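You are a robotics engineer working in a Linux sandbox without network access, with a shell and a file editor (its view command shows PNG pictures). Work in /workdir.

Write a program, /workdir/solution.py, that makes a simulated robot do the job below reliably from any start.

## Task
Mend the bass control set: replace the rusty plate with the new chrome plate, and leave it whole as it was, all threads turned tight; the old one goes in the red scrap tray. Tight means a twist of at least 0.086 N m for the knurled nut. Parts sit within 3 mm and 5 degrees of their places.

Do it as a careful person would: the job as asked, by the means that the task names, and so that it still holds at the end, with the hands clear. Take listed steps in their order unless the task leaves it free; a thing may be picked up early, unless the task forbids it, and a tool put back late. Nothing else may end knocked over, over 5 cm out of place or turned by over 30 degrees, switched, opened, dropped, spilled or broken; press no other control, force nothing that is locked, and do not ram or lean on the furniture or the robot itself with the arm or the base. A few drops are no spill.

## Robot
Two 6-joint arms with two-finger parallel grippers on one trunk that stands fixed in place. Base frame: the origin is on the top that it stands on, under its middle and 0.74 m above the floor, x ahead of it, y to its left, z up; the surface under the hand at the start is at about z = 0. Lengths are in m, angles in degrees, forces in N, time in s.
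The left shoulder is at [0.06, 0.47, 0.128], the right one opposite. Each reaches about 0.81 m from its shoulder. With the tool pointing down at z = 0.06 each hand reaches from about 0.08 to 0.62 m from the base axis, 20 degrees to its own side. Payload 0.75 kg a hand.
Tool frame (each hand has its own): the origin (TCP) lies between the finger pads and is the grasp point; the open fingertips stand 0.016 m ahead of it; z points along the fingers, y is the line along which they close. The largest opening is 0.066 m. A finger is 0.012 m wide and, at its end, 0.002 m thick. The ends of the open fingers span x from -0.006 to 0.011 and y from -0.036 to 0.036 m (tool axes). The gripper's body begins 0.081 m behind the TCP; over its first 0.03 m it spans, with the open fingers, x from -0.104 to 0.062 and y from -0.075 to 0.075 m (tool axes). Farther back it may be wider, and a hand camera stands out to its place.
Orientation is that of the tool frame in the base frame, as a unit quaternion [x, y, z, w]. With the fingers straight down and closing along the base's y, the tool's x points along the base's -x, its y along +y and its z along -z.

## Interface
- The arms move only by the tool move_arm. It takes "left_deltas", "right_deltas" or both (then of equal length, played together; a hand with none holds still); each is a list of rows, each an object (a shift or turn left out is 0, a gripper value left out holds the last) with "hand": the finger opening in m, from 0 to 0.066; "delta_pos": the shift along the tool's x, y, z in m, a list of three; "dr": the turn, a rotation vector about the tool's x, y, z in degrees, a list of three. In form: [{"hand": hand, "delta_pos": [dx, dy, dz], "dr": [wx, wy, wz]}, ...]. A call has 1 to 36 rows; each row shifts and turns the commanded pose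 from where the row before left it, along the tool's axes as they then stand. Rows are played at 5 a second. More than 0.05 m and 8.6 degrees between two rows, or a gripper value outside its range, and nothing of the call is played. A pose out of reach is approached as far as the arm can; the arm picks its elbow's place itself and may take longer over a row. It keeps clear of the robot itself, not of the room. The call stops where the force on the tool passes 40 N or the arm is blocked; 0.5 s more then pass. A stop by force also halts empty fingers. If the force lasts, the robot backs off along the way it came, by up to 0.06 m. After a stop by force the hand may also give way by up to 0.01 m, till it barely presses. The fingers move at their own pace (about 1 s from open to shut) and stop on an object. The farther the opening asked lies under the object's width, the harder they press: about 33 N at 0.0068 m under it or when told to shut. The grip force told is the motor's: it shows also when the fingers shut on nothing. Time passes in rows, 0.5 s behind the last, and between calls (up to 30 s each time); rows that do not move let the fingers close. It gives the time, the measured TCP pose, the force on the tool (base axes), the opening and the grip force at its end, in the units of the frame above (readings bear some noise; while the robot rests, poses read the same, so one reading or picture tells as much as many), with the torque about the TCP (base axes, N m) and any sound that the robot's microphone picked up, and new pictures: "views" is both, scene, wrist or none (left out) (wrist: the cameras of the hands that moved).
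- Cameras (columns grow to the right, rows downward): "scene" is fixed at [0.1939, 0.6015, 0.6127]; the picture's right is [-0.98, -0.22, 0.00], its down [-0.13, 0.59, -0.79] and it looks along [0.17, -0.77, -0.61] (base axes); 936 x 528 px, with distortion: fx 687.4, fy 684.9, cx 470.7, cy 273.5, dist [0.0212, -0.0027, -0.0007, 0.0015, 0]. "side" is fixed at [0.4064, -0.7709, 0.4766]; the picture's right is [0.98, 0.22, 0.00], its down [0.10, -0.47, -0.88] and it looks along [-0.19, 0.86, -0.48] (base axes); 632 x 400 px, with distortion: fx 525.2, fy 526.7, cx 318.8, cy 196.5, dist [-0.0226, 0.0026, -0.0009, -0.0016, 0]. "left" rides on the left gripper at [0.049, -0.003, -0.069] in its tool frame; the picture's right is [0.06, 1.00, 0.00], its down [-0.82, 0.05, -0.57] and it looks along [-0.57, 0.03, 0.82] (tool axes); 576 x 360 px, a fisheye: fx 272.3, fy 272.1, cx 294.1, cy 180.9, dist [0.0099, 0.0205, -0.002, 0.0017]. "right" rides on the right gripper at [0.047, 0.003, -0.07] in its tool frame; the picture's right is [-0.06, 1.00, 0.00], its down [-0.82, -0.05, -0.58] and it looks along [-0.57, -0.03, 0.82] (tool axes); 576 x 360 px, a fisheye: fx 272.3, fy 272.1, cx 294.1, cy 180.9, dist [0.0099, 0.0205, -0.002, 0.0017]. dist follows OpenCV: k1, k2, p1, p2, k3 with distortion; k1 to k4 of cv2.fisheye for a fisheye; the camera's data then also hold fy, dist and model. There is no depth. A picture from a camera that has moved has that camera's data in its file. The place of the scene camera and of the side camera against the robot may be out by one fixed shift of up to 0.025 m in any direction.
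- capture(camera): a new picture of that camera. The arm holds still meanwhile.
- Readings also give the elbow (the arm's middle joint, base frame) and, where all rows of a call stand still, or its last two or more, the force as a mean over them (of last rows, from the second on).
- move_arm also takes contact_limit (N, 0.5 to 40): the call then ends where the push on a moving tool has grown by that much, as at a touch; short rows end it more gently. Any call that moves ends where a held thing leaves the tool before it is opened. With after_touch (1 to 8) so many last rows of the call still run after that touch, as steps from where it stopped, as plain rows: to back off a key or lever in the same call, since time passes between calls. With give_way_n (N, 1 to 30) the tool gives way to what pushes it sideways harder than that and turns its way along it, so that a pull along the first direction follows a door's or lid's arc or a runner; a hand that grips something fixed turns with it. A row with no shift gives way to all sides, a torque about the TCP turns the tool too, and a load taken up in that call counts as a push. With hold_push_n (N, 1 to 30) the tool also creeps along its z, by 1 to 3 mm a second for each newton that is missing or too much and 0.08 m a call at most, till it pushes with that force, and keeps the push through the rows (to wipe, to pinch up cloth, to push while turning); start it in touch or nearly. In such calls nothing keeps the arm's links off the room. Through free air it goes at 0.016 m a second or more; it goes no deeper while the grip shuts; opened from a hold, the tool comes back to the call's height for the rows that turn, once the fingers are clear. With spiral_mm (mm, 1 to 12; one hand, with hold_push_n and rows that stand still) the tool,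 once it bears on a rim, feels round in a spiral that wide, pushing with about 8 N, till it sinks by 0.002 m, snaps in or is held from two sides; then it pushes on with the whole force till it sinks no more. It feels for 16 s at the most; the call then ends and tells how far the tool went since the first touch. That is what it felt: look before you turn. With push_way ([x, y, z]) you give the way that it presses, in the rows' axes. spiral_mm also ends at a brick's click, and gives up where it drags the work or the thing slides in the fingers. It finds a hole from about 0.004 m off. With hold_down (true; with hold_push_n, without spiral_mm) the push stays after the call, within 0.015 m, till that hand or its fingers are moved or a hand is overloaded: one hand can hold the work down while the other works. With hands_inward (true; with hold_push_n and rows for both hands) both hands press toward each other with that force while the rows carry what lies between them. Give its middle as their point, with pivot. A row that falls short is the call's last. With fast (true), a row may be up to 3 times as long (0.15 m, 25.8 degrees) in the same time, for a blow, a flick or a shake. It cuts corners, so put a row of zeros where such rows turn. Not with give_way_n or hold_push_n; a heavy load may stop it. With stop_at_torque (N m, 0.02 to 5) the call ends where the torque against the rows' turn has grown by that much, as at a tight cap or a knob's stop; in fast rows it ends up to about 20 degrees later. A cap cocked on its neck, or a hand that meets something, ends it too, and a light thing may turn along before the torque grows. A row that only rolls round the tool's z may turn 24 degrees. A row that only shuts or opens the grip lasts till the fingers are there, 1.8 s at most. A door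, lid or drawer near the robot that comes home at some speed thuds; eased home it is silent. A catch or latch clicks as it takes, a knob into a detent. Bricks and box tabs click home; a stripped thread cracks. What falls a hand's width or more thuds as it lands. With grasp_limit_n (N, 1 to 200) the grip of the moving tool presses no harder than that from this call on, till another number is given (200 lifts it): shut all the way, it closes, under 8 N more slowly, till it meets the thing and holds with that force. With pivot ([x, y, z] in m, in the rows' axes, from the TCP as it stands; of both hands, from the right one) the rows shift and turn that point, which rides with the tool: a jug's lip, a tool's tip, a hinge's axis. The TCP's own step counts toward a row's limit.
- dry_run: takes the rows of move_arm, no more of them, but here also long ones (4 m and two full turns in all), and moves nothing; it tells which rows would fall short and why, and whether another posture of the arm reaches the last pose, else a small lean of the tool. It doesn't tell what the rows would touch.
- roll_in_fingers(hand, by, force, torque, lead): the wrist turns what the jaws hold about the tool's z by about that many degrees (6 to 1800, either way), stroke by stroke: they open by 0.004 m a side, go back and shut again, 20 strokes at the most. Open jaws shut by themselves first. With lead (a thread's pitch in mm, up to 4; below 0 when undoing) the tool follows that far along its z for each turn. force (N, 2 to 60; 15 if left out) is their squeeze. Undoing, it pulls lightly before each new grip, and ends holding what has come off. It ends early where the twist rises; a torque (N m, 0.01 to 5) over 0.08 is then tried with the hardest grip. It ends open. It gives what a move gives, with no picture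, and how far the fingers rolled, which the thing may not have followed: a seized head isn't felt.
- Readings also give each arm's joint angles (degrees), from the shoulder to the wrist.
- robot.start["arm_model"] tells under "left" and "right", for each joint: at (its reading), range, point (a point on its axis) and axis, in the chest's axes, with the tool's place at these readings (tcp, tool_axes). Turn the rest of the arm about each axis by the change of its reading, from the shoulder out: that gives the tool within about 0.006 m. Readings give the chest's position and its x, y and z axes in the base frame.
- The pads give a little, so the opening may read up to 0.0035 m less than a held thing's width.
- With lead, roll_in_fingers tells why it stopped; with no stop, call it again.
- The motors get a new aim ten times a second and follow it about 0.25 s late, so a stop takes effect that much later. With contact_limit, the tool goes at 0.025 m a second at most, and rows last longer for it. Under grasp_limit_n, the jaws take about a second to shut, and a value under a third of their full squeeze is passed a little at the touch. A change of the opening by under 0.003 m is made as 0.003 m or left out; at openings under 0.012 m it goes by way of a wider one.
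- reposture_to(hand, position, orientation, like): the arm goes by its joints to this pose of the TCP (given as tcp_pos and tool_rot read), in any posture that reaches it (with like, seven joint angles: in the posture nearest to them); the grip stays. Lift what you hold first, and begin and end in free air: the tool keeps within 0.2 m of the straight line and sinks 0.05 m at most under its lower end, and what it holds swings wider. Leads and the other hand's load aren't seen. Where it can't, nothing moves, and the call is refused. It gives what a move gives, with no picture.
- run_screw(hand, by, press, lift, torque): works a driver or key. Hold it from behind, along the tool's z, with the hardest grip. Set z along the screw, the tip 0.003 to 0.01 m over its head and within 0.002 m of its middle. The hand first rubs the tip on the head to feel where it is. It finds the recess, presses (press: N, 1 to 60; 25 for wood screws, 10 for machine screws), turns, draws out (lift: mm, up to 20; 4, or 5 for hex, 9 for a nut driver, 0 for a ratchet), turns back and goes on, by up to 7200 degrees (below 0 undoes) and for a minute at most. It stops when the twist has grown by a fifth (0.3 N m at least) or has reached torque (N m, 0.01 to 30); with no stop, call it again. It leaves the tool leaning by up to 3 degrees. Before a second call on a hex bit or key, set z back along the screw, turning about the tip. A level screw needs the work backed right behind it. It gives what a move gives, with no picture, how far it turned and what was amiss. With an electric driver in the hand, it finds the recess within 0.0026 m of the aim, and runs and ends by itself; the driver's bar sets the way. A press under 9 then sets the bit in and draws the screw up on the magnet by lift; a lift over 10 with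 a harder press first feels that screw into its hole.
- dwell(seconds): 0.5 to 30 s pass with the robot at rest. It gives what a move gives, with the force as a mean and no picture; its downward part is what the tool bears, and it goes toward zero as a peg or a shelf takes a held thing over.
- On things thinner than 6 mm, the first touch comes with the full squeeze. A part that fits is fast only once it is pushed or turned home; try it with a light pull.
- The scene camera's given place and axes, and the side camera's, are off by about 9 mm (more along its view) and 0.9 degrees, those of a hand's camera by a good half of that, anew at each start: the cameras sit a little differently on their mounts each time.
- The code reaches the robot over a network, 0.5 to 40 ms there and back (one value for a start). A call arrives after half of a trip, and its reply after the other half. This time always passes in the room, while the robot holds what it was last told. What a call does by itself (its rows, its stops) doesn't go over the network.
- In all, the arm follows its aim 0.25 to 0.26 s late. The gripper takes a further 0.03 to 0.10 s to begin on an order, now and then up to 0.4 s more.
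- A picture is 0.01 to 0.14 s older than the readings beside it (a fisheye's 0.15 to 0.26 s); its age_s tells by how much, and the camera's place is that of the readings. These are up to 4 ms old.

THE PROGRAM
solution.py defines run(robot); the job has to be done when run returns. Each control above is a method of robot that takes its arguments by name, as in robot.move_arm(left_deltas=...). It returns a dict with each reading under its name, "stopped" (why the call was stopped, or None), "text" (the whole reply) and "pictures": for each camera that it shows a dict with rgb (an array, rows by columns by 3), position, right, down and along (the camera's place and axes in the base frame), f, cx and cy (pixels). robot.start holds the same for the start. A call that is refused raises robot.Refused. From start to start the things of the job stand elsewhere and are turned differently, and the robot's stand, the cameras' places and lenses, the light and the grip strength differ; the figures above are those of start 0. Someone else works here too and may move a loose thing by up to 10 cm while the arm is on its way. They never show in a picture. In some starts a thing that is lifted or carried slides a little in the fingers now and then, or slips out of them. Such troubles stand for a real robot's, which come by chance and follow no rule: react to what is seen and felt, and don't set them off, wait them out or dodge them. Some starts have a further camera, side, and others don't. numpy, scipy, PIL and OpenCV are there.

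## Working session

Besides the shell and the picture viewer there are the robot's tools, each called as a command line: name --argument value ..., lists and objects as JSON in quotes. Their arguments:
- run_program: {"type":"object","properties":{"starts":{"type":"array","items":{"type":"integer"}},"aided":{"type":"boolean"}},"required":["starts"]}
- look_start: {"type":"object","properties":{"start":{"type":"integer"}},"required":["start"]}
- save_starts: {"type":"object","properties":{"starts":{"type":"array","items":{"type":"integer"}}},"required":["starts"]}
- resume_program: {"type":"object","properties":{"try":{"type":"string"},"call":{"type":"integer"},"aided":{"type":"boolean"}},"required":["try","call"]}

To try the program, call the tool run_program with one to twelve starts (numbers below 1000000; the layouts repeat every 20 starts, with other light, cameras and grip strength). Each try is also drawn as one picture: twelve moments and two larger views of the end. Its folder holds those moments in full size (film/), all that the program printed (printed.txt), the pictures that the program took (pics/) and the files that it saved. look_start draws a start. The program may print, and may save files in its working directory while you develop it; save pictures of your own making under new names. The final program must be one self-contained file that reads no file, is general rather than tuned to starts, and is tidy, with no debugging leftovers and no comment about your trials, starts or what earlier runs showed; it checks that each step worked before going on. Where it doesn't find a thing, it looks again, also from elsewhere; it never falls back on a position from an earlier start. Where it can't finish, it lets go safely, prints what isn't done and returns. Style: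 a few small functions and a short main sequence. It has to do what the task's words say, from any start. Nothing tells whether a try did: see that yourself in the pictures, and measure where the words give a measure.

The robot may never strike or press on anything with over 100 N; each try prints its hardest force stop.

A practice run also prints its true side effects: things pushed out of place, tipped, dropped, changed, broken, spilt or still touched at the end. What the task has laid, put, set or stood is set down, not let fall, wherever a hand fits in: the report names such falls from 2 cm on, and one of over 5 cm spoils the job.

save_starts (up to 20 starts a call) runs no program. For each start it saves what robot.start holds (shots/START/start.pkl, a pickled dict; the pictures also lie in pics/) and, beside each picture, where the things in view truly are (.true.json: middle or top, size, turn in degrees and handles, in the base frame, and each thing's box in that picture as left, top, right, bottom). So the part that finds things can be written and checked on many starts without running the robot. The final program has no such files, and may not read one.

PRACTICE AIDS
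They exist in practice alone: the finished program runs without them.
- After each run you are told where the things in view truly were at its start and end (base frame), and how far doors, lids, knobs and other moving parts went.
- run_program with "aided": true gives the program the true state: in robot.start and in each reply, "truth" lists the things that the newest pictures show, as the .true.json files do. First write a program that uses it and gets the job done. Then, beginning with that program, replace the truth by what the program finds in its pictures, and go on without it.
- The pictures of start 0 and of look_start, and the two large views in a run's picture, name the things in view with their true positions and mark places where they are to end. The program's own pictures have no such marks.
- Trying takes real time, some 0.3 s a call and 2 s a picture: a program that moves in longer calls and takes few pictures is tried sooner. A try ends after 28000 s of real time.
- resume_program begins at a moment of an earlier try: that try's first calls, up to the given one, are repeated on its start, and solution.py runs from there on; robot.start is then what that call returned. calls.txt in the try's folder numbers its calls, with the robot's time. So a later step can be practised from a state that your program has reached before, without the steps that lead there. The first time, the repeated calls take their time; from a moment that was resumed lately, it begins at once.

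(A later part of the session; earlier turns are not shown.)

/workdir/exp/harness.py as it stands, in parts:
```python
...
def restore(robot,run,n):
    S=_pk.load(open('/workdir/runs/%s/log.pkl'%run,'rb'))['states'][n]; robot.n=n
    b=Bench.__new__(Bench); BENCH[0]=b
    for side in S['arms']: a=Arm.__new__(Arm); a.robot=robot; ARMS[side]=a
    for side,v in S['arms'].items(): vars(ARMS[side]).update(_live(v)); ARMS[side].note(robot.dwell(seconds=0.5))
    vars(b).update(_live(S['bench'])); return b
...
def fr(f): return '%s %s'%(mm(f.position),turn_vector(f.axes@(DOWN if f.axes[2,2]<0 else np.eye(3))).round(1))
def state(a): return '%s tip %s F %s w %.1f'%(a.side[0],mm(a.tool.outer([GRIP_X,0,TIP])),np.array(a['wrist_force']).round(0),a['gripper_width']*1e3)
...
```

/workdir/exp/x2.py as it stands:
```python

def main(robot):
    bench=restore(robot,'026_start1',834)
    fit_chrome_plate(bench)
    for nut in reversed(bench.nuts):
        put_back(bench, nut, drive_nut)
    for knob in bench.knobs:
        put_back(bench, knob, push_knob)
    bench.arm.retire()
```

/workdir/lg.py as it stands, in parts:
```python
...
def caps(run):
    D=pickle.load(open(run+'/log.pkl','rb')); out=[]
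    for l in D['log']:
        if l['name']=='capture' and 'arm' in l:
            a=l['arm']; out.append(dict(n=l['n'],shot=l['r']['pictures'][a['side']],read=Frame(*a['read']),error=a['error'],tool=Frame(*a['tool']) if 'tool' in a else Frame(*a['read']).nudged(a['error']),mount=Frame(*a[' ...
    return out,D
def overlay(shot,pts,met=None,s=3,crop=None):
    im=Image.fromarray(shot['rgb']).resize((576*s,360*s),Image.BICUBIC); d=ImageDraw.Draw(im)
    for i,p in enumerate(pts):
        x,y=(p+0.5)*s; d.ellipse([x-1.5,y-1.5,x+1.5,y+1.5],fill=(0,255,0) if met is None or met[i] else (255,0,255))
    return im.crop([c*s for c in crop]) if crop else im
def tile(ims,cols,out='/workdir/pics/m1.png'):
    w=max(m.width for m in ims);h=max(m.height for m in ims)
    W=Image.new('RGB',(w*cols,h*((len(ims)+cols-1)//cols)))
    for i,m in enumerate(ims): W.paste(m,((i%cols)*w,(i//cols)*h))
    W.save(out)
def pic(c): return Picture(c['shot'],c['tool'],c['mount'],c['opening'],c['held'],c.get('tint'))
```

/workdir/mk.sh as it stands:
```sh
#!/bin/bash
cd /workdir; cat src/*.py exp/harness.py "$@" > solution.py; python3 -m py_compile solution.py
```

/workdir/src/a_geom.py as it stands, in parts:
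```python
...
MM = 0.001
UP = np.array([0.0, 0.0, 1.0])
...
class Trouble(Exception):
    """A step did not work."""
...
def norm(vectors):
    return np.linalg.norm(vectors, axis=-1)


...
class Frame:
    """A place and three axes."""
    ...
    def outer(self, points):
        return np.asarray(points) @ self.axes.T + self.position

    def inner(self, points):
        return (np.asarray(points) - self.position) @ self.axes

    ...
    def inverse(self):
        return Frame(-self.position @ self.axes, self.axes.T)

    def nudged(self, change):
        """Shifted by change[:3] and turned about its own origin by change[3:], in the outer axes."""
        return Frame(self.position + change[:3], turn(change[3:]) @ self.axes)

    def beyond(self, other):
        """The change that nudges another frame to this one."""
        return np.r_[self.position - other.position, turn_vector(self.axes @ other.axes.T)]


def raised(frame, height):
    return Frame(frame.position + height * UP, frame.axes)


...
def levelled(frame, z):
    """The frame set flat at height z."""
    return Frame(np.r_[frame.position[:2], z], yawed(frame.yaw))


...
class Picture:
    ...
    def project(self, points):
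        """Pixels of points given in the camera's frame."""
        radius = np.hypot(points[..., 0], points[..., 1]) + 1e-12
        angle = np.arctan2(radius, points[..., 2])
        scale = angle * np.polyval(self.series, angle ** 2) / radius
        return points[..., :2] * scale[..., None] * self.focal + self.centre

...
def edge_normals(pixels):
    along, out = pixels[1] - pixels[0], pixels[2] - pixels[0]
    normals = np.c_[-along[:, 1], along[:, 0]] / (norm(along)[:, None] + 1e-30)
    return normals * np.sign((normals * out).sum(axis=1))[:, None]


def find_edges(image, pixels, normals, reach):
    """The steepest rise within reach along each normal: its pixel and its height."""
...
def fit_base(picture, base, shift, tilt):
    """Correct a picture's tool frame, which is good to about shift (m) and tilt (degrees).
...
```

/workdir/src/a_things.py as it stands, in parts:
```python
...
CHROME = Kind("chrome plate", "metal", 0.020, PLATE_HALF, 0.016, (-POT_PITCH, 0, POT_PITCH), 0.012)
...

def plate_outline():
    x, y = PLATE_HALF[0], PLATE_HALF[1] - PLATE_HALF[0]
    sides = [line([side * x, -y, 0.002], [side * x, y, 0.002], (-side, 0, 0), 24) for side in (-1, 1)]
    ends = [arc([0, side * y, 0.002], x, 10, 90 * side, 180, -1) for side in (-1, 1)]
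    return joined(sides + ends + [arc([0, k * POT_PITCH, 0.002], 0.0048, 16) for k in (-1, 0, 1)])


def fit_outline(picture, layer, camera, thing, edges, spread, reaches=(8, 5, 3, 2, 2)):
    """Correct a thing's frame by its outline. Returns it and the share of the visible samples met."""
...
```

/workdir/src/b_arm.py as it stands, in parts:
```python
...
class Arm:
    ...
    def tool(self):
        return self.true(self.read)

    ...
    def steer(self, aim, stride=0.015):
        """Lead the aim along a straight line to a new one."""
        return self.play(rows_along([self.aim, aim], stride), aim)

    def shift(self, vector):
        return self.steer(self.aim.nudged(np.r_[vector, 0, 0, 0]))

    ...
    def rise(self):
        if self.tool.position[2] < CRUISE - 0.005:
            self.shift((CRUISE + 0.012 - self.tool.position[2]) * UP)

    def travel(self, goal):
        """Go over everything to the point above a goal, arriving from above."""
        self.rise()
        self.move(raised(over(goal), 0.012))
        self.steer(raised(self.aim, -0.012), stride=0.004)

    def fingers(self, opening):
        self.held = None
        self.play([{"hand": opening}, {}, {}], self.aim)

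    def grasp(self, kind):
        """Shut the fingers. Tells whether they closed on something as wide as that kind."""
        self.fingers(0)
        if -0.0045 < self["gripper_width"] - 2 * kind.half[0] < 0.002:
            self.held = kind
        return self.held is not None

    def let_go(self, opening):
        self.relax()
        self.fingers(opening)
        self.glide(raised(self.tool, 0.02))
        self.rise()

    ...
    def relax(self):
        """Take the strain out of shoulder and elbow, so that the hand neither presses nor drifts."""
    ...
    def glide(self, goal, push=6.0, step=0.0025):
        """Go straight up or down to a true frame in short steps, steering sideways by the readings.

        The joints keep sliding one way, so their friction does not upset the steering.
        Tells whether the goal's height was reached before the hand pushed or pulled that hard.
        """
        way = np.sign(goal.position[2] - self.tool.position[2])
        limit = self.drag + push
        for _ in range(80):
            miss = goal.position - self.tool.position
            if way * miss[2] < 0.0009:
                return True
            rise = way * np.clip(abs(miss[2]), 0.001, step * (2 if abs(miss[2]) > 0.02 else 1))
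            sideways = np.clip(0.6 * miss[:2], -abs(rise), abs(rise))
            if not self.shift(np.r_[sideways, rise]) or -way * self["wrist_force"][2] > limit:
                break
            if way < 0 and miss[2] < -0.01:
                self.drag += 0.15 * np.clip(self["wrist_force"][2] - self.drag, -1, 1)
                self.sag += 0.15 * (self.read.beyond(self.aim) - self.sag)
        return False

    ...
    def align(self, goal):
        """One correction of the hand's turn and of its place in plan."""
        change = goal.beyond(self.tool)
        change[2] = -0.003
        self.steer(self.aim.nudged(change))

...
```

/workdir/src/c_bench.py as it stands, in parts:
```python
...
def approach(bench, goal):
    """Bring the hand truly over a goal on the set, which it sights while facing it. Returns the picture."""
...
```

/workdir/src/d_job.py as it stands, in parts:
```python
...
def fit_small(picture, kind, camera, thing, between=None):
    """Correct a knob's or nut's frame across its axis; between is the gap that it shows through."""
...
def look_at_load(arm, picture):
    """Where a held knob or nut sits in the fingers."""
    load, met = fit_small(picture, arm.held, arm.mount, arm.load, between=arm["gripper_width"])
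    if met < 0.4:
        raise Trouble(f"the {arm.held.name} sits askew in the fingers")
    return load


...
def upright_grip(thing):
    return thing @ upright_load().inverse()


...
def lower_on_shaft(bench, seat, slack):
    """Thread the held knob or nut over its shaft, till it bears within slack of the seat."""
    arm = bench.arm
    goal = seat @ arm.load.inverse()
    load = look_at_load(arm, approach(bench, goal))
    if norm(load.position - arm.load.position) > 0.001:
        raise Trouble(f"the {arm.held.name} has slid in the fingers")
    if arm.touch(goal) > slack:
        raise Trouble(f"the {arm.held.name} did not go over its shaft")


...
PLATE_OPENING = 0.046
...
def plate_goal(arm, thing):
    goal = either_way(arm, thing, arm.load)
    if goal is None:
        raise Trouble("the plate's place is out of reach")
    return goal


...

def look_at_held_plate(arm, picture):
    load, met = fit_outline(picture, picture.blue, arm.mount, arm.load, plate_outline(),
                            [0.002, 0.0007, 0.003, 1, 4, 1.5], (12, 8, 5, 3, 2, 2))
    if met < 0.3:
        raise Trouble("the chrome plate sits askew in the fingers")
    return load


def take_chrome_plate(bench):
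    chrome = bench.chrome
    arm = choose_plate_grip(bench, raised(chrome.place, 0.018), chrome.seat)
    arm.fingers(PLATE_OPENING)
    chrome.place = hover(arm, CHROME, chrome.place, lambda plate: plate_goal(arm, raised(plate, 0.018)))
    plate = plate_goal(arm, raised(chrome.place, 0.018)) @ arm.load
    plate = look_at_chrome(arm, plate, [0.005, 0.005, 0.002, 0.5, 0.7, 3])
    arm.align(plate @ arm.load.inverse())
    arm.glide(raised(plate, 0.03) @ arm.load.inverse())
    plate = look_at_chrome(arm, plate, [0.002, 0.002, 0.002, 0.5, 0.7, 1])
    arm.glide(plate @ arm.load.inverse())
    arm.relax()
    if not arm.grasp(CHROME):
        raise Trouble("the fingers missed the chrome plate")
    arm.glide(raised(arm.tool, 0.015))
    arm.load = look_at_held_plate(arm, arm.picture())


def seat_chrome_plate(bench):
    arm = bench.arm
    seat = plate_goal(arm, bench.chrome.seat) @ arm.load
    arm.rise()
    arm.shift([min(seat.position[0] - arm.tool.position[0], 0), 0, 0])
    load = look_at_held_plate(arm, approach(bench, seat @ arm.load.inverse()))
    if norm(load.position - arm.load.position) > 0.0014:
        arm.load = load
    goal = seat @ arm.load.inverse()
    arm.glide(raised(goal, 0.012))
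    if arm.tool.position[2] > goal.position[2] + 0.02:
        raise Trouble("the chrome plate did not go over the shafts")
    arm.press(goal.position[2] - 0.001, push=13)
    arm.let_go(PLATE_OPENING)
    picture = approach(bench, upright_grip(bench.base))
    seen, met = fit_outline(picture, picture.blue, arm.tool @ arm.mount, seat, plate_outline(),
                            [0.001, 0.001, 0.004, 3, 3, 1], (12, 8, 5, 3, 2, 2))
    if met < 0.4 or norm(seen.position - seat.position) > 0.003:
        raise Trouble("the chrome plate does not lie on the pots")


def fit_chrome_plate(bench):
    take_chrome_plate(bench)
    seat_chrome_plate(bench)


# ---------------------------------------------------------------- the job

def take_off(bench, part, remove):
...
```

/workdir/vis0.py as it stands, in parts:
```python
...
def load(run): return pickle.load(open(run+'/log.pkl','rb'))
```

View /workdir/pics/m1.png

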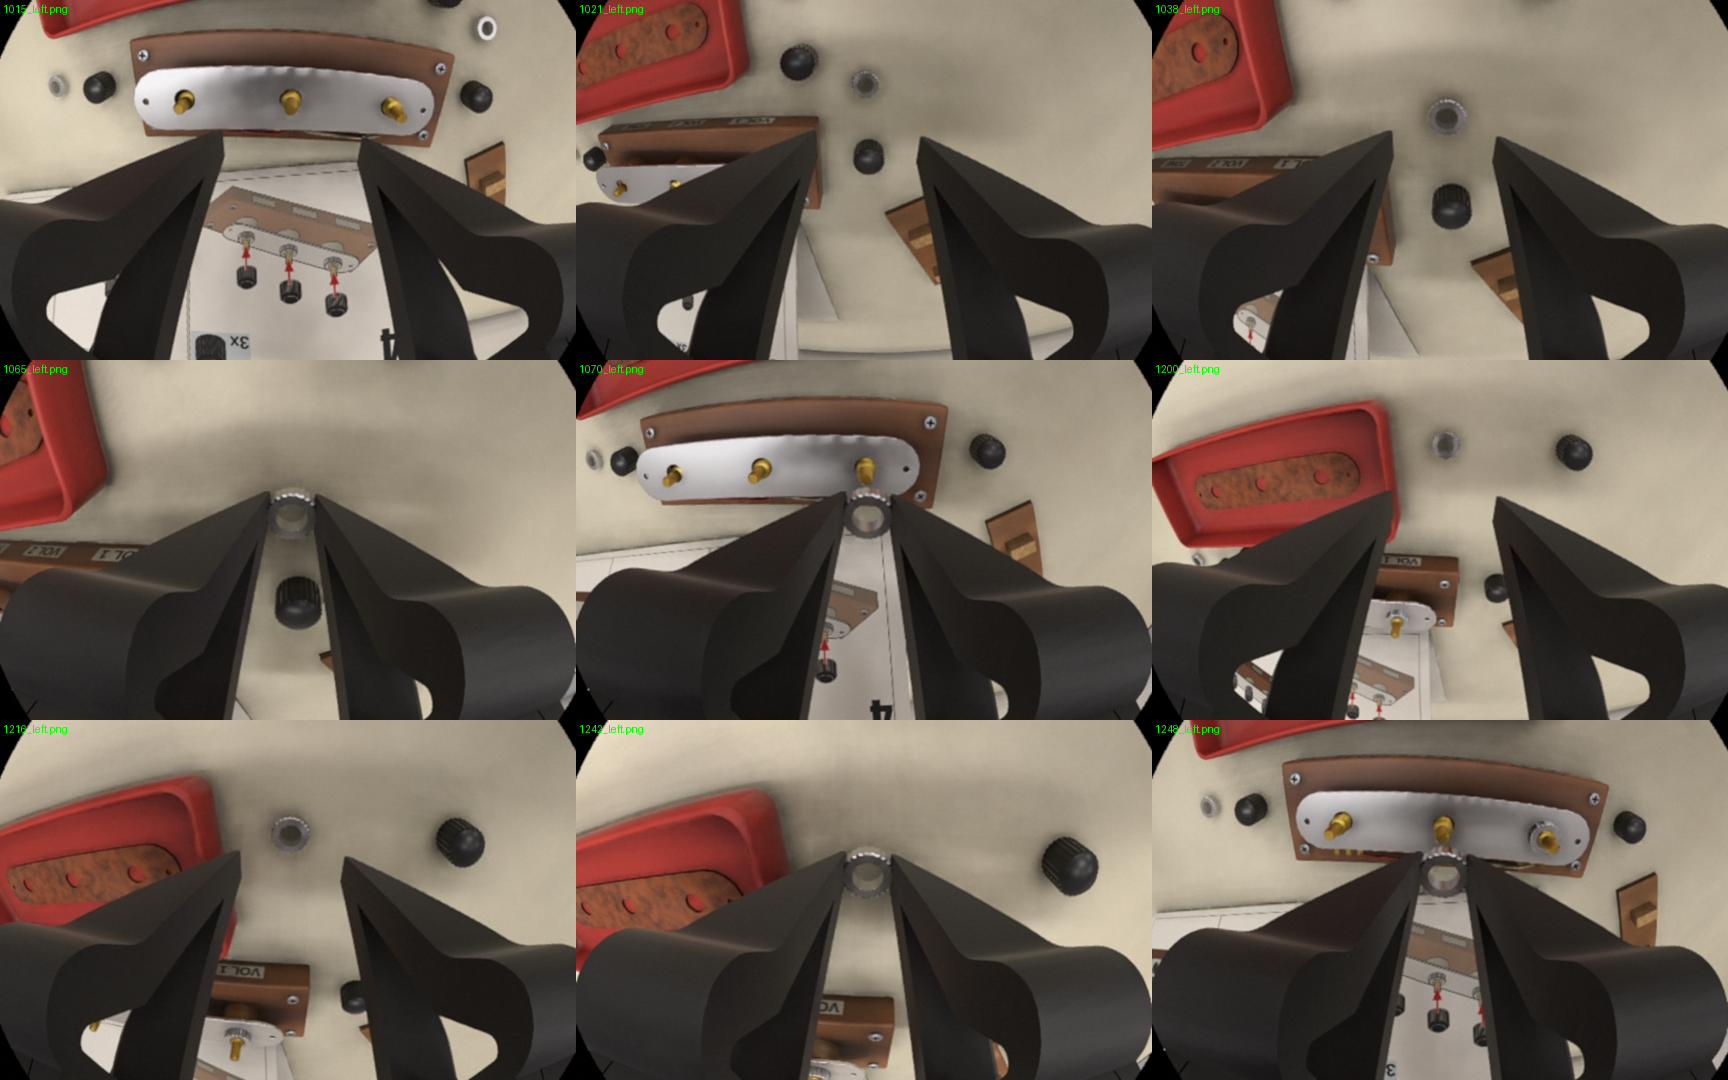

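```bash
cd /workdir && cat > exp/x3.py <<'EOF'

def tp(arm,tag):
    r=arm.robot.capture(camera=arm.side)
    print(tag,[(t['centre'],t['yaw'],t['tilt'],t['foot_top_z']) for t in r['truth'] if t['name']=='chrome plate'],state(arm),np.array(arm['torque']).round(2))
def main(robot):
    bench=restore(robot,'026_start1',834)
    take_chrome_plate(bench); arm=bench.arm
    seat = plate_goal(arm, bench.chrome.seat) @ arm.load
    arm.rise()
    arm.shift([min(seat.position[0] - arm.tool.position[0], 0), 0, 0])
    approach(bench, seat @ arm.load.inverse())
    goal = seat @ arm.load.inverse()
    arm.glide(raised(goal, 0.012)); tp(arm,'12')
    for i in range(18):
        arm.shift(-0.0012*UP)
        if i%2: tp(arm,i)
        if arm['wrist_force'][2]>17: break
    arm.relax(); tp(arm,'relaxed')
    arm.fingers(PLATE_OPENING); tp(arm,'open')
    arm.glide(raised(arm.tool, 0.02)); arm.rise(); tp(arm,'up')
    picture = approach(bench, upright_grip(bench.base)); tp(arm,'look')
    seen, met = fit_outline(picture, picture.blue, arm.tool @ arm.mount, seat, plate_outline(),
                            [0.001, 0.001, 0.004, 3, 3, 1], (12, 8, 5, 3, 2, 2))
    print(fr(seen),fr(seat),met)
EOF
./mk.sh exp/x3.py
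```

```text
(no output)
```

resume_program --try "026_start1" --call 834 --aided true

```text
start 1: the program ran to its end; ended at 987 s after 135 calls; force stops 0; side effects: none; picture: runs/029_start1/film.png
truly, at the start (base frame, m): chrome plate middle [0.405, 0.202, 0.019], turned 32.0 degrees; knurled nut middle [0.316, 0.062, 0.039], turned -90.0 degrees; dome knob middle [0.316, 0.062, 0.053], turned -90.0 degrees; knurled nut middle [0.316, 0.01, 0.039], turned -90.0 degrees; dome knob middle [0.316, 0.01, 0.053], turned -90.0 degrees; knurled nut middle [0.316, -0.042, 0.039], turned -90.0 degrees; dome knob middle [0.316, -0.042, 0.053], turned -90.0 degrees; rusty plate middle [0.316, 0.01, 0.035], turned -90.0 degrees; red scrap tray top [0.223, -0.042, 0.004], turned 5.0 degrees; scrap tray middle [0.223, -0.042, 0.014], turned 5.0 degrees; plate rest middle [0.405, 0.202, 0.009], turned -58.0 degrees; leaflet middle [0.492, -0.111, 0.133], turned -82.0 degrees; keeper bar middle [0.301, -0.43, 0.018], turned -90.0 degrees; ferrite bar middle [0.246, -0.43, 0.018], turned -90.0 degrees
truly, at the end (base frame, m): chrome plate middle [0.316, 0.01, 0.04], turned -91.0 degrees; knurled nut middle [0.262, 0.134, 0.003], turned 112.0 degrees; dome knob middle [0.31, 0.138, 0.009], turned -91.0 degrees; knurled nut middle [0.2, 0.09, 0.003], turned 110.0 degrees; dome knob middle [0.248, 0.095, 0.009], turned -65.0 degrees; knurled nut middle [0.31, -0.169, 0.003], turned -24.0 degrees; dome knob middle [0.314, -0.123, 0.009], turned -90.0 degrees; rusty plate middle [0.226, -0.043, 0.005], turned -85.0 degrees; red scrap tray top [0.223, -0.044, 0.004], turned 5.0 degrees; scrap tray middle [0.223, -0.044, 0.014], turned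 5.0 degrees; ferrite bar middle [0.246, -0.43, 0.018], turned -90.0 degrees; keeper bar middle [0.301, -0.43, 0.018], turned -90.0 degrees; ribbed board middle [0.301, -0.43, 0.007], turned -90.0 degrees; leaflet middle [0.492, -0.111, 0.133], turned -82.0 degrees; keeper bar middle [0.356, -0.43, 0.018], turned -90.0 degrees; plate rest middle [0.405, 0.202, 0.009], turned -58.0 degrees
12 [([0.317, 0.01, 0.045], -92.0, 1, [0.043, 0.046])] l tip [321.   23.3  38.8] F [ 2. -4.  5.] w 31.1 [ 0.22  0.13 -0.03]
1 [([0.317, 0.01, 0.044], -92.0, 1, [0.042, 0.046])] l tip [321.2  23.1  37.9] F [ 3. -6.  6.] w 31.1 [0.24 0.09 0.09]
3 [([0.317, 0.01, 0.044], -91.0, 2, [0.041, 0.047])] l tip [321.3  23.   37.4] F [ 4. -5. 10.] w 31.1 [0.29 0.07 0.06]
5 [([0.317, 0.01, 0.042], -91.0, 3, [0.037, 0.047])] l tip [320.9  23.2  35.9] F [ 2. -2.  8.] w 31.1 [0.27 0.13 0.1 ]
7 [([0.317, 0.01, 0.04], -91.0, 5, [0.032, 0.048])] l tip [321.2  23.1  33.6] F [ 1. -3. 10.] w 31.1 [0.18 0.06 0.06]
9 [([0.317, 0.009, 0.04], -91.0, 5, [0.032, 0.048])] l tip [321.3  23.1  33.6] F [ 3. -3. 13.] w 31.1 [0.34 0.08 0.06]
11 [([0.317, 0.009, 0.04], -91.0, 5, [0.032, 0.048])] l tip [321.3  23.1  33.6] F [ 2. -5. 16.] w 31.1 [0.35 0.12 0.1 ]
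13 [([0.317, 0.009, 0.04], -91.0, 5, [0.032, 0.048])] l tip [321.3  23.   33.5] F [ 2. -3. 16.] w 31.1 [0.33 0.13 0.09]
relaxed [([0.317, 0.009, 0.04], -91.0, 5, [0.032, 0.048])] l tip [321.1  22.8  33.5] F [-2.  5. -2.] w 31.1 [0.03 0.12 0.03]
open [([0.316, 0.01, 0.04], -91.0, 5, [0.032, 0.048])] l tip [322.9  19.7  34.2] F [-1.  1. -3.] w 45.9 [0.09 0.08 0.02]
up [([0.316, 0.01, 0.04], -91.0, 5, [0.032, 0.048])] l tip [322.9  17.9  98.9] F [-0.  1. -6.] w 45.9 [-0.1   0.02 -0.09]
look [([0.316, 0.01, 0.04], -91.0, 5, [0.032, 0.048])] l tip [319.5  22.5  84. ] F [ 1. -2.  4.] w 45.9 [ 0.14  0.02 -0.11]
[319.2  22.2  35.7] [   1.2    4.9 -179.8] [319.5  22.8  34. ] [  -0.    -0.  -178.6] 0.7155172413793104
calls 969 real 49
```

```bash
cd /workdir && cat > exp/x3.py <<'EOF'

def tp(arm,tag):
    r=arm.robot.capture(camera=arm.side)
    t=[t for t in r['truth'] if t['name']=='chrome plate'][0]
    print(tag,t['centre'],t['yaw'],t['tilt'],'|',end=' '); return t
def main(robot):
    bench=restore(robot,'026_start1',834)
    take_chrome_plate(bench); arm=bench.arm
    seat = plate_goal(arm, bench.chrome.seat) @ arm.load
    arm.rise()
    arm.shift([min(seat.position[0] - arm.tool.position[0], 0), 0, 0])
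    approach(bench, seat @ arm.load.inverse())
    goal = seat @ arm.load.inverse()
    for dx,dy,dyaw in ((0,0,0),(0,0,2),(-1,0,1),(0,1,1),(0,-1,2),(0,0,3)):
        g=goal.nudged(np.array([dx*MM,dy*MM,0,0,0,dyaw]))
        arm.align(g); arm.glide(raised(g, 0.012)); print((dx,dy,dyaw),(arm.tool.beyond(g)*[1e3,1e3,1e3,1,1,1]).round(1),end=' '); tp(arm,'12')
        arm.fingers(PLATE_OPENING); t=tp(arm,'open'); print()
        arm.glide(raised(goal,t['centre'][2]-0.035)); arm.relax(); arm.grasp(CHROME); arm.glide(raised(goal,0.04),push=10)
        arm.load=look_at_held_plate(arm,arm.picture()); goal=seat@arm.load.inverse()
EOF
./mk.sh exp/x3.py
```

```text
(no output)
```

resume_program --try "026_start1" --call 834 --aided true

```text
start 1: the program ran to its end; ended at 1039 s after 200 calls; force stops 0; side effects: cp plate is still touched; picture: runs/030_start1/film.png
truly, at the start (base frame, m): chrome plate middle [0.405, 0.202, 0.019], turned 32.0 degrees; knurled nut middle [0.316, 0.062, 0.039], turned -90.0 degrees; dome knob middle [0.316, 0.062, 0.053], turned -90.0 degrees; knurled nut middle [0.316, 0.01, 0.039], turned -90.0 degrees; dome knob middle [0.316, 0.01, 0.053], turned -90.0 degrees; knurled nut middle [0.316, -0.042, 0.039], turned -90.0 degrees; dome knob middle [0.316, -0.042, 0.053], turned -90.0 degrees; rusty plate middle [0.316, 0.01, 0.035], turned -90.0 degrees; red scrap tray top [0.223, -0.042, 0.004], turned 5.0 degrees; scrap tray middle [0.223, -0.042, 0.014], turned 5.0 degrees; plate rest middle [0.405, 0.202, 0.009], turned -58.0 degrees; leaflet middle [0.492, -0.111, 0.133], turned -82.0 degrees; keeper bar middle [0.301, -0.43, 0.018], turned -90.0 degrees; ferrite bar middle [0.246, -0.43, 0.018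], turned -90.0 degrees
truly, at the end (base frame, m): chrome plate middle [0.316, 0.011, 0.075], turned -89.0 degrees; knurled nut middle [0.262, 0.134, 0.003], turned 112.0 degrees; dome knob middle [0.31, 0.138, 0.009], turned -91.0 degrees; knurled nut middle [0.2, 0.09, 0.003], turned 110.0 degrees; dome knob middle [0.248, 0.095, 0.009], turned -65.0 degrees; knurled nut middle [0.31, -0.169, 0.003], turned -24.0 degrees; dome knob middle [0.314, -0.123, 0.009], turned -90.0 degrees; rusty plate middle [0.226, -0.043, 0.005], turned -85.0 degrees; red scrap tray top [0.223, -0.044, 0.004], turned 5.0 degrees; scrap tray middle [0.223, -0.044, 0.014], turned 5.0 degrees; ferrite bar middle [0.246, -0.43, 0.018], turned -90.0 degrees; keeper bar middle [0.301, -0.43, 0.018], turned -90.0 degrees; ribbed board middle [0.301, -0.43, 0.007], turned -90.0 degrees; leaflet middle [0.492, -0.111, 0.133], turned -82.0 degrees; keeper bar middle [0.356, -0.43, 0.018], turned -90.0 degrees; plate rest middle [0.405, 0.202, 0.009], turned -58.0 degrees
(0, 0, 0) [ 0.  -0.3 11.3 -0.2 -0.  -0.5] 12 [0.316, 0.009, 0.047] -91.0 1 | open [0.316, 0.01, 0.035] -90.0 0 | 
(0, 0, 2) [ 0.1 -0.5 11.1 -1.9 -1.2 -0.2] 12 [0.315, 0.008, 0.046] -89.0 3 | open [0.315, 0.008, 0.045] -89.0 0 | 
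(-1, 0, 1) [ 1.  -0.4 12.8 -1.8 -1.3  0.4] 12 [0.315, 0.009, 0.049] -90.0 2 | open [0.316, 0.01, 0.035] -90.0 0 | 
END Trouble('the chrome plate sits askew in the fingers')
calls 1034 real 76
```

```bash
cd /workdir && cat > t_seat.py <<'EOF'
from lg import *
import sys
ims=[]
for run,n in (('028_start1',957),('029_start1',-1),('028_start1',1012),('028_start1',1186)):
    C,D=caps('runs/'+run); S=D['states']; b=list(S.values())[0]['bench']['base']; base=Frame(b[1],b[2])
    c=[c for c in C if c['n']==n][0] if n>0 else C[n]
    p=pic(c); p.tool=fit_base(p,base,0.004,1.5)[0]; seat=raised(base,0.034); cam=p.tool@p.mount
    for E in (plate_outline(),plate_outline()[:,:68]):
        H,q=fit_outline(p,p.blue,cam,seat,E,[0.002,0.002,0.006,2,4,1.5],(14,10,6,3,2,2))
        print(run,n,(H.beyond(seat)*[1e3,1e3,1e3,1,1,1]).round(1),round(q,2))
    px=p.project(cam.inner(H.outer(E))); f,r=find_edges(p.blue,px[0],edge_normals(px),2)
    ims.append(overlay(c['shot'],px[0],(r>0.18)&(norm(f-px[0])<1),s=2,crop=(40,20,480,180)))
tile(ims,2)
EOF
python3 t_seat.py
```

```text
028_start1 957 [-1.1 -0.3  5.1 -4.2 -7.4 -0.7] 0.72
028_start1 957 [-0.9 -1.2  4.3 -3.5 -3.6 -0.6] 0.96
029_start1 -1 [ 0.2  0.4  4.6  3.6 -1.9 -1.5] 0.72
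029_start1 -1 [ 0.3  0.2  4.2  3.9  0.  -1.3] 0.91
028_start1 1012 [-1.1 -0.6  5.4 -3.6 -4.9 -0.8] 0.66
028_start1 1012 [-1.3 -1.4  5.9 -2.7 -2.  -0.6] 0.88
028_start1 1186 [-0.5  0.7 -0.2 -0.3 -2.2 -0.8] 0.65
028_start1 1186 [-0.4  0.1 -0.4  0.4 -1.2 -0.6] 0.9
```

View /workdir/pics/m1.png

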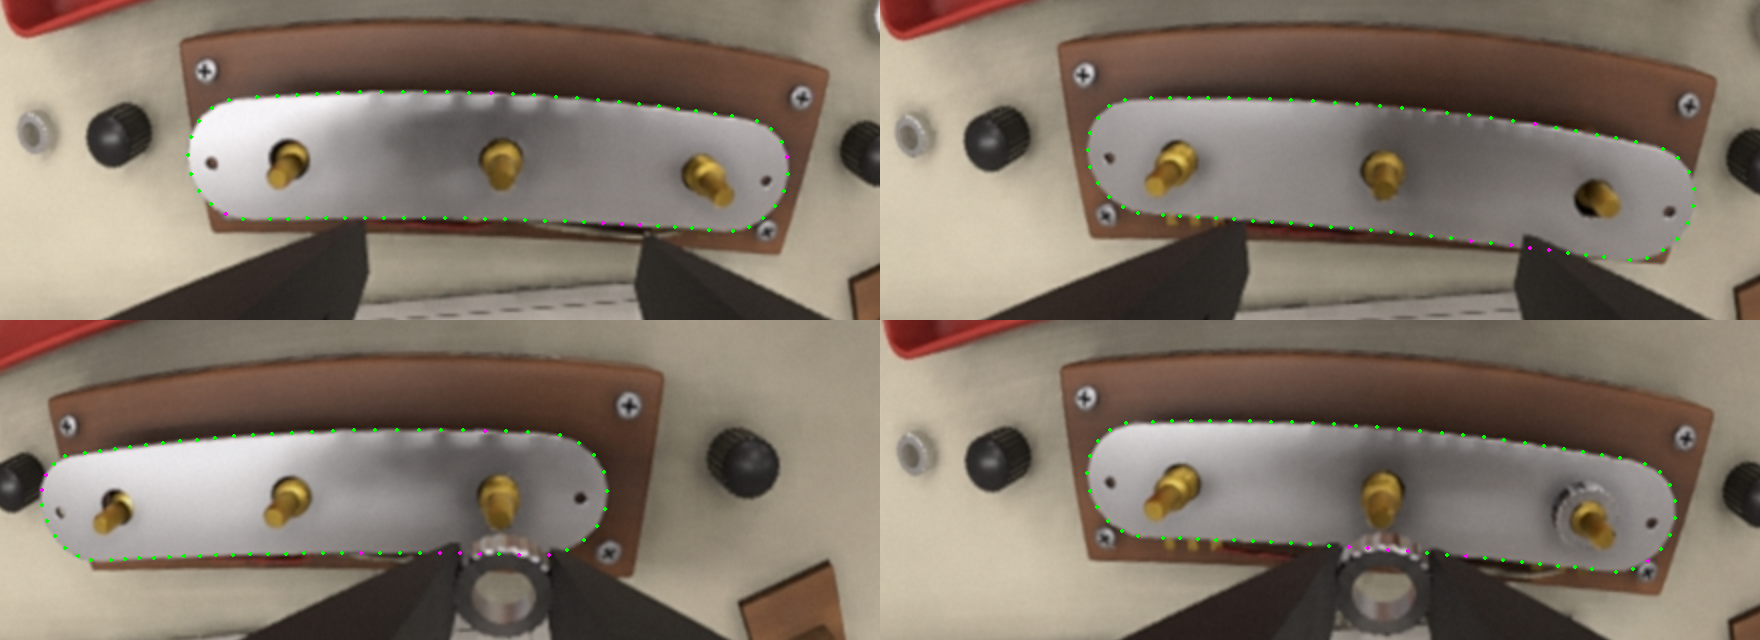

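```bash
cd /workdir && python3 - <<'EOF'
s=open('src/b_arm.py').read()
old=s[s.index("            miss = goal.position - self.tool.position\n"):s.index("                break\n            if way < 0 and")]
new='''            miss = goal.beyond(self.tool)
            if way * miss[2] < 0.0009:
                return True
            rise = way * np.clip(abs(miss[2]), 0.001, step * (2 if abs(miss[2]) > 0.02 else 1))
            sideways = np.clip(0.6 * miss[:2], -abs(rise), abs(rise))
            change = np.r_[sideways, rise, 0, 0, np.clip(0.5 * miss[5], -0.6, 0.6) * (way < 0)]
            if not self.steer(self.aim.nudged(change)) or -way * self["wrist_force"][2] > limit:
'''
s=s.replace(old,new)
open('src/b_arm.py','w').write(s)

s=open('src/a_things.py').read()
s=s.replace("def plate_outline():","def plate_outline(holes=(-1, 0, 1)):").replace("16) for k in (-1, 0, 1)])\n\n\ndef fit_outline","16) for k in holes])\n\n\ndef fit_outline")
open('src/a_things.py','w').write(s)

s=open('src/d_job.py').read()
a=s.index('def look_at_held_plate'); b=s.index('def take_chrome_plate')
s=s[:a]+'''def look_at_held_plate(arm, picture):
    """Where the chrome plate sits in the fingers, if the picture tells."""
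    load, met = fit_outline(picture, picture.blue, arm.mount, arm.load, plate_outline(),
                            [0.002, 0.0007, 0.003, 1, 4, 1.5], (12, 8, 5, 3, 2, 2))
    return load if met > 0.35 else arm.load


def look_at_laid_plate(bench, seat):
    """The frame of the chrome plate, once it has been let go on the pots."""
    picture = approach(bench, upright_grip(bench.base))
    plate, met = fit_outline(picture, picture.blue, picture.tool @ picture.mount, seat, plate_outline(holes=()),
                             [0.002, 0.002, 0.006, 2, 4, 1.5], (14, 10, 6, 3, 2, 2))
    if met < 0.5:
        raise Trouble("the chrome plate does not lie on the pots")
    return plate


'''+s[b:]
a=s.index('def seat_chrome_plate'); b=s.index('def fit_chrome_plate')
s=s[:a]+'''def seat_chrome_plate(bench):
    """Lower the plate over the shafts and let it slide down the bushings; where it catches, shift it."""
    arm = bench.arm
    seat = plate_goal(arm, bench.chrome.seat) @ arm.load
    arm.rise()
    arm.shift([min(seat.position[0] - arm.tool.position[0], 0), 0, 0])
    load = look_at_held_plate(arm, approach(bench, seat @ arm.load.inverse()))
    if norm(load.position - arm.load.position) > 0.0014:
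        arm.load = load
    goal = seat @ arm.load.inverse()
    for _ in range(6):
        arm.glide(raised(goal, 0.013))
        if arm.tool.position[2] > goal.position[2] + 0.02:
            raise Trouble("the chrome plate did not go over the shafts")
        arm.let_go(PLATE_OPENING)
        plate = look_at_laid_plate(bench, seat)
        if plate.position[2] < seat.position[2] + 0.0022:
            return
        arm.travel(goal)
        arm.glide(raised(goal, plate.position[2] - seat.position[2]))
        arm.relax()
        if not arm.grasp(CHROME) or not arm.glide(raised(goal, 0.036), push=10):
            raise Trouble("the chrome plate is stuck on the bushings")
        goal = seat @ levelled(plate, seat.position[2]).inverse() @ goal
    raise Trouble("the chrome plate does not go down on the pots")


'''+s[b:]
s=s.replace('''    load, met = fit_small(picture, arm.held, arm.mount, arm.load, between=arm["gripper_width"])
    if met < 0.4:
        raise Trouble(f"the {arm.held.name} sits askew in the fingers")
    return load
''','''    load, met = fit_small(picture, arm.held, arm.mount, arm.load, between=arm["gripper_width"])
    return load if met > 0.4 else arm.load
''').replace('"""Where a held knob or nut sits in the fingers."""','"""Where a held knob or nut sits in the fingers, if the picture tells."""')
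s=s.replace('''    load = look_at_load(arm, approach(bench, goal))
    if norm(load.position - arm.load.position) > 0.001:
        raise Trouble(f"the {arm.held.name} has slid in the fingers")
''','''    approach(bench, goal)
''')
open('src/d_job.py','w').write(s)
EOF
./mk.sh exp/x2.py
```

```text
(no output)
```

resume_program --try "026_start1" --call 834

```text
start 1: the program ran to its end; ended at 1557 s after 671 calls; force stops 0; side effects: none; picture: runs/031_start1/film.png
truly, at the start (base frame, m): chrome plate middle [0.405, 0.202, 0.019], turned 32.0 degrees; knurled nut middle [0.316, 0.062, 0.039], turned -90.0 degrees; dome knob middle [0.316, 0.062, 0.053], turned -90.0 degrees; knurled nut middle [0.316, 0.01, 0.039], turned -90.0 degrees; dome knob middle [0.316, 0.01, 0.053], turned -90.0 degrees; knurled nut middle [0.316, -0.042, 0.039], turned -90.0 degrees; dome knob middle [0.316, -0.042, 0.053], turned -90.0 degrees; rusty plate middle [0.316, 0.01, 0.035], turned -90.0 degrees; red scrap tray top [0.223, -0.042, 0.004], turned 5.0 degrees; scrap tray middle [0.223, -0.042, 0.014], turned 5.0 degrees; plate rest middle [0.405, 0.202, 0.009], turned -58.0 degrees; leaflet middle [0.492, -0.111, 0.133], turned -82.0 degrees; keeper bar middle [0.301, -0.43, 0.018], turned -90.0 degrees; ferrite bar middle [0.246, -0.43, 0.018], turned -90.0 degrees
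truly, at the end (base frame, m): chrome plate middle [0.316, 0.011, 0.035], turned -91.0 degrees; knurled nut middle [0.316, 0.062, 0.039], turned 145.0 degrees; dome knob middle [0.31, 0.138, 0.009], turned -91.0 degrees; knurled nut middle [0.316, 0.01, 0.039], turned 145.0 degrees; dome knob middle [0.195, 0.17, 0.009], turned -62.0 degrees; knurled nut middle [0.316, -0.042, 0.039], turned 123.0 degrees; dome knob middle [0.314, -0.123, 0.009], turned -90.0 degrees; rusty plate middle [0.226, -0.043, 0.005], turned -85.0 degrees; red scrap tray top [0.223, -0.044, 0.004], turned 5.0 degrees; scrap tray middle [0.223, -0.044, 0.014], turned 5.0 degrees; leaflet middle [0.492, -0.111, 0.133], turned -82.0 degrees; plate rest middle [0.405, 0.201, 0.009], turned -58.0 degrees; keeper bar middle [0.301, -0.43, 0.018], turned -90.0 degrees; ribbed board middle [0.301, -0.43, 0.007], turned -90.0 degrees; keeper bar middle [0.356, -0.43, 0.018], turned -90.0 degrees; ferrite bar middle [0.246, -0.43, 0.018], turned -90.0 degrees
1505 drive_nut Dropped()
END Dropped()
calls 1505 real 251
```

```bash
cd /workdir && sed -n '14,400p' runs/031_start1/trace.txt | grep -v -e "roll 10 " -e "grasp True" -e "roll 270" | cut -c1-170; tail -32 runs/031_start1/trace.txt | cut -c1-170
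```

```text
 897   fit_outline [ 3.  -0.   8.6] [ 0.2 -0.8 89.9] d [ 0.  -0.  -0.4  0.6 -0.4 -0.1] q 0.85
 900   >> approach
 904     fit_base [15 32 30] d [ 1.4  0.7 -0.7 -0.6  0.9  0. ]
 904     correct l [ 0.1  0.2 -2.7 -0.1 -5.1  0.  -0.7]
 906   fit_outline [ 3.6 -0.   7.6] [ 0.2 -0.8 89.8] d [ 0.6 -0.  -0.9  0.   0.  -0.1] q 0.43
 919   glide True miss [-0.1 -0.2 -0.4 -0.6 -0.3  0. ] l tip [319.6  22.4  39.1] F [ 2. -3.  4.] w 31.1
 935   glide True miss [-0.7  0.2 -0.8  1.1  0.7 -0.2] l tip [318.3  23.3  57.2] F [ 0.  0. -5.] w 45.9
 936   >> approach
 940     fit_base [32 32 28] d [-0.4  0.   0.2 -0.2 -0.1 -0.1]
 940     correct l [-0.2  0.3 -2.5 -0.4 -5.2  0.  -0.6]
 941   fit_outline [319.1  22.5  33.5] [   2.     0.7 -178.6] d [-0.5 -0.2 -0.5  0.4 -1.3 -0. ] q 0.97
 941 >> put_back nut74.7
 941   >> pick_up nut74.7
 942     >> hover
 947       find nut r30 [262.4 144.4   0. ] [0.  0.  1.9] d [-0.8 -1.6] s 0.71
 962     glide True miss [ 0.7  0.3 -0.5 -0.4 -0.4  0.1] l tip [263.2 144.6  34.5] F [ 0. -2.  4.] w 34.0
 964     find nut r8 [263.2 145.2   0. ] [0.  0.  1.9] d [0.8 0.8] s 0.78
 964     fit_outline [263.5 145.1   0. ] [-0.  -0.   1.9] d [ 0.3 -0.1  0.  -0.  -0.   0. ] q 0.56
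 973     glide True miss [-0.4  0.2 -0.3 -0.3 -0.5 -0.1] l tip [263.2 145.2   4.7] F [ 1. -2.  4.] w 34.0
 977     glide False miss [ 0.3 -0.2  6.8 -0.4 -0.5 -0.1] l tip [263.9 144.8  -0.2] F [ 2. -3.  9.] w 34.0
 989     glide True miss [-0.5  0.6  0.   0.8  0.7 -0.1] l tip [263.4 144.7  10. ] F [-2.  1. -6.] w 14.8
 991     fit_outline [ 3.4 -0.  16. ] [-0.  0. -0.] d [ 0.4 -0.   0.  -0.   0.  -0. ] q 0.61
 991   >> drive_nut nut74.7
 991     >> approach
 996       fit_base [32 20 30] d [-0.3  0.6  0.9  0.6 -0.2 -0.5]
 996       correct l [-0.5  0.9 -1.6  0.2 -5.4 -0.1 -0.2]
 997       roll -77 tz -0.13 j 130 l tip [316.7  76.1  80.3] F [ 5. -7.  2.] w 14.8
1010     glide True miss [ 0.   0.8 -0.8 -0.7 -0.3  0.2] l tip [318.5  75.7  45.2] F [ 3. -2.  4.] w 14.8
1013     glide False miss [ 0.1  0.4 10.6 -0.7 -0.5  0.1] l tip [318.7  75.3  44.6] F [-0.  1.  8.] w 14.8
1090     torque_at_rest 0.250
1094     torque_at_rest 0.287
1098     torque_at_rest 0.310
1102     torque_at_rest 0.273
1108     torque_at_rest 0.257
1112     torque_at_rest 0.347
1131     glide True miss [-0.2  0.2  0.7  1.   0.9 -0.2] l tip [317.7  76.3  61.1] F [-1.  1. -6.] w 26.3
1132 >> put_back nut22.8
1132   >> pick_up nut22.8
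1133     >> hover
1137       find nut r30 [202.7 106.3   0. ] [0.  0.  1.1] d [0.8 1.6] s 0.74
1151     glide True miss [ 1.1  0.4  0.3 -0.5 -0.4  0.1] l tip [203.9 106.6  35.3] F [ 1. -2.  4.] w 34.0
1153     find nut r8 [203.5 105.5   0. ] [0.  0.  1.1] d [ 0.8 -0.8] s 0.74
1153     fit_outline [203.  105.2  -0. ] [-0.  -0.   1.1] d [-0.4 -0.3 -0.  -0.  -0.   0. ] q 0.54
1162     glide True miss [-1.1 -0.6 -0.4 -0.5 -0.  -0. ] l tip [201.9 104.5   4.6] F [ 1. -1.  4.] w 34.0
1166     glide False miss [-0.4 -0.1  8.1 -0.3 -0.1  0.1] l tip [202.7 105.    1.1] F [-1. -1.  8.] w 34.0
1178     glide True miss [ 1.1 -0.3  0.7  0.4  0.   0.4] l tip [205.6 104.1  12. ] F [ 0. -1. -6.] w 14.8
1180     fit_outline [ 4.  0. 16.] [-0. -0. -0.] d [ 1.  0. -0. -0. -0. -0.] q 0.43
1180   >> drive_nut nut22.8
1180     >> approach
1185       fit_base [20 32 29] d [ 0.4 -0.3 -1.2 -0.4  0.4  0.6]
1185       correct l [-0.1  0.6 -2.8 -0.2 -5.   0.  -0.7]
1186       roll -74 tz -0.09 j 132 l tip [319.6  25.3  75.4] F [ 6. -9.  1.] w 14.8
1199     glide True miss [ 0.1 -0.2  0.8 -0.7 -0.6 -0.1] l tip [320.1  23.3  46.8] F [ 3. -2.  3.] w 14.8
1204     glide False miss [ 0.  -0.9  7.2 -0.9 -0.5 -0.1] l tip [320.   22.6  41.2] F [ 6. -8.  8.] w 14.8
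1281     torque_at_rest 0.227
1285     torque_at_rest 0.290
1289     torque_at_rest 0.303
1305     glide True miss [-0.6  0.  -0.4  1.   0.7 -0.2] l tip [320.5  25.2  58.5] F [-3.  4. -6.] w 26.3
1306 >> put_back nut-29.2
1308   >> pick_up nut-29.2
1309     >> hover
1313       find nut r30 [ 315.1 -158.     0. ] [0.  0.  0.7] d [-0.8 -0.8] s 0.32
1313       >> search
1328         find nut r140 [ 315.9 -158.     0. ] [0.  0.  0.7] d [ 0.  -0.8] s 0.55
1332       find nut r30 [ 315.1 -158.     0. ] [0.  0.  0.7] d [-0.8  0. ] s 0.50
1347     glide True miss [ 0.1 -0.3 -0.6  0.1  0.3 -0.1] r tip [ 315.1 -158.3   34.4] F [ 0. -1.  3.] w 34.0
1349     find nut r8 [ 314.3 -158.     0. ] [0.  0.  0.7] d [-0.8  0. ] s 0.75
1349     fit_outline [ 314.4 -157.8   -0. ] [-0.   0.   0.7] d [ 0.1  0.3 -0.  -0.   0.   0. ] q 0.71
1359     glide True miss [-0.2  0.4 -0.2  0.1  0.1  0.4] r tip [ 314.2 -157.4    4.8] F [0. 1. 4.] w 34.0
1364     glide False miss [-0.1  0.1  6.6  0.2  0.   0.1] r tip [ 314.3 -157.6   -0.4] F [-2. -1.  8.] w 34.0
1376     glide True miss [ 0.2  0.4  0.1 -0.7  0.6 -0.1] r tip [ 315.  -156.9   10.1] F [-0. -2. -5.] w 14.4
1378     fit_outline [ 3.5  0.2 16. ] [ 0.  0. -0.] d [ 0.5  0.2  0.   0.   0.  -0. ] q 0.57
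1378   >> drive_nut nut-29.2
1378     >> approach
1383       fit_base [31 19 16] d [ 0.6  0.8  0.1 -0.2 -0.1 -0.1]
1383       correct r [ 7.6  6.5 -1.  -1.9  1.2 -0.  -3.3]
1384       roll -192 tz -0.13 j -129 r tip [320.3 -29.9  76.6] F [ 7. 11.  1.] w 14.4
1398     glide True miss [ 0.3 -0.7 -0.2  0.8 -0.3 -0.2] r tip [320.6 -29.5  45.8] F [-1.  1.  4.] w 14.4
1400     glide False miss [-0.2 -0.3  9.6  0.8 -0.3 -0.2] r tip [320.1 -29.1  43.6] F [3. 4. 9.] w 14.4
1477     torque_at_rest 0.187
1481     torque_at_rest 0.220
1485     torque_at_rest 0.297
1489     torque_at_rest 0.297
1495     torque_at_rest 0.257
1499     torque_at_rest 0.270
1504     torque_at_rest 0.253
1505     !! drive_nut Dropped()
1457     roll 10 tz 0.16 j 47 r tip [320.  -29.4  38.7] F [ 3.  5. -0.] w 14.8
1458     roll 10 tz 0.16 j 58 r tip [320.  -29.4  38.6] F [ 2.  3. -1.] w 14.8
1459     roll 10 tz 0.15 j 68 r tip [319.8 -29.2  38.5] F [ 4.  7. -1.] w 14.8
1460     roll 10 tz 0.09 j 78 r tip [319.9 -29.1  38.4] F [4. 5. 0.] w 14.8
1461     roll 10 tz 0.12 j 88 r tip [319.8 -28.9  38.4] F [4. 6. 0.] w 14.8
1462     roll 10 tz 0.08 j 98 r tip [319.8 -28.8  38.4] F [ 8. 12.  1.] w 14.8
1463     roll 10 tz 0.12 j 107 r tip [320.  -29.   38.3] F [ 4.  4. -0.] w 14.8
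1464     roll 10 tz 0.10 j 118 r tip [320.  -28.9  38.3] F [ 8. 12.  0.] w 14.8
1465     roll 10 tz 0.13 j 128 r tip [320.  -28.7  38.5] F [ 5.  9. -1.] w 14.8
1466     roll 10 tz 0.15 j 138 r tip [320.1 -28.6  38.5] F [ 6. 10.  1.] w 14.4
1467     roll 10 tz 0.18 j 148 r tip [320.1 -28.7  38.5] F [ 6. 10. -0.] w 14.4
1471     grasp True r tip [320.  -28.9  38.9] F [ 5.  6. -0.] w 15.2
1472     roll 10 tz 0.19 j -121 r tip [319.2 -29.2  38.8] F [ 0. -2. -0.] w 14.8
1473     roll 10 tz 0.26 j -111 r tip [318.7 -28.9  38.9] F [ 1. -1.  0.] w 14.4
1474     roll 10 tz 0.34 j -101 r tip [318.8 -28.8  38.6] F [ 0. -1. -0.] w 14.4
1477     torque_at_rest 0.187
1478     roll 10 tz 0.40 j -91 r tip [318.8 -28.3  38.8] F [0. 1. 0.] w 14.8
1481     torque_at_rest 0.220
1482     roll 10 tz 0.48 j -81 r tip [318.6 -27.8  39.1] F [-4. -7. -2.] w 14.8
1485     torque_at_rest 0.297
1486     roll 10 tz 0.43 j -71 r tip [318.3 -27.2  39.7] F [-3. -4. -1.] w 15.5
1489     torque_at_rest 0.297
1490     roll 10 tz 0.26 j -61 r tip [319.  -26.9  40.3] F [-0. -2. -1.] w 15.5
1491     roll 10 tz 0.13 j -51 r tip [319.6 -27.5  40.3] F [-1. -5.  1.] w 15.2
1492     roll 10 tz 0.33 j -41 r tip [320.2 -28.4  40.4] F [-2. -5. -0.] w 14.8
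1495     torque_at_rest 0.257
1496     roll 10 tz 0.38 j -31 r tip [320.2 -29.5  40.4] F [-0. -3.  1.] w 15.2
1499     torque_at_rest 0.270
1500     roll 10 tz 0.13 j -21 r tip [320.1 -31.2  41.5] F [-2. -4. -2.] w 15.5
1501     roll 10 tz 0.48 j -12 r tip [319.6 -31.5  41.7] F [-3. -8. -2.] w 14.4
1504     torque_at_rest 0.253
1505     !! drive_nut Dropped()
```

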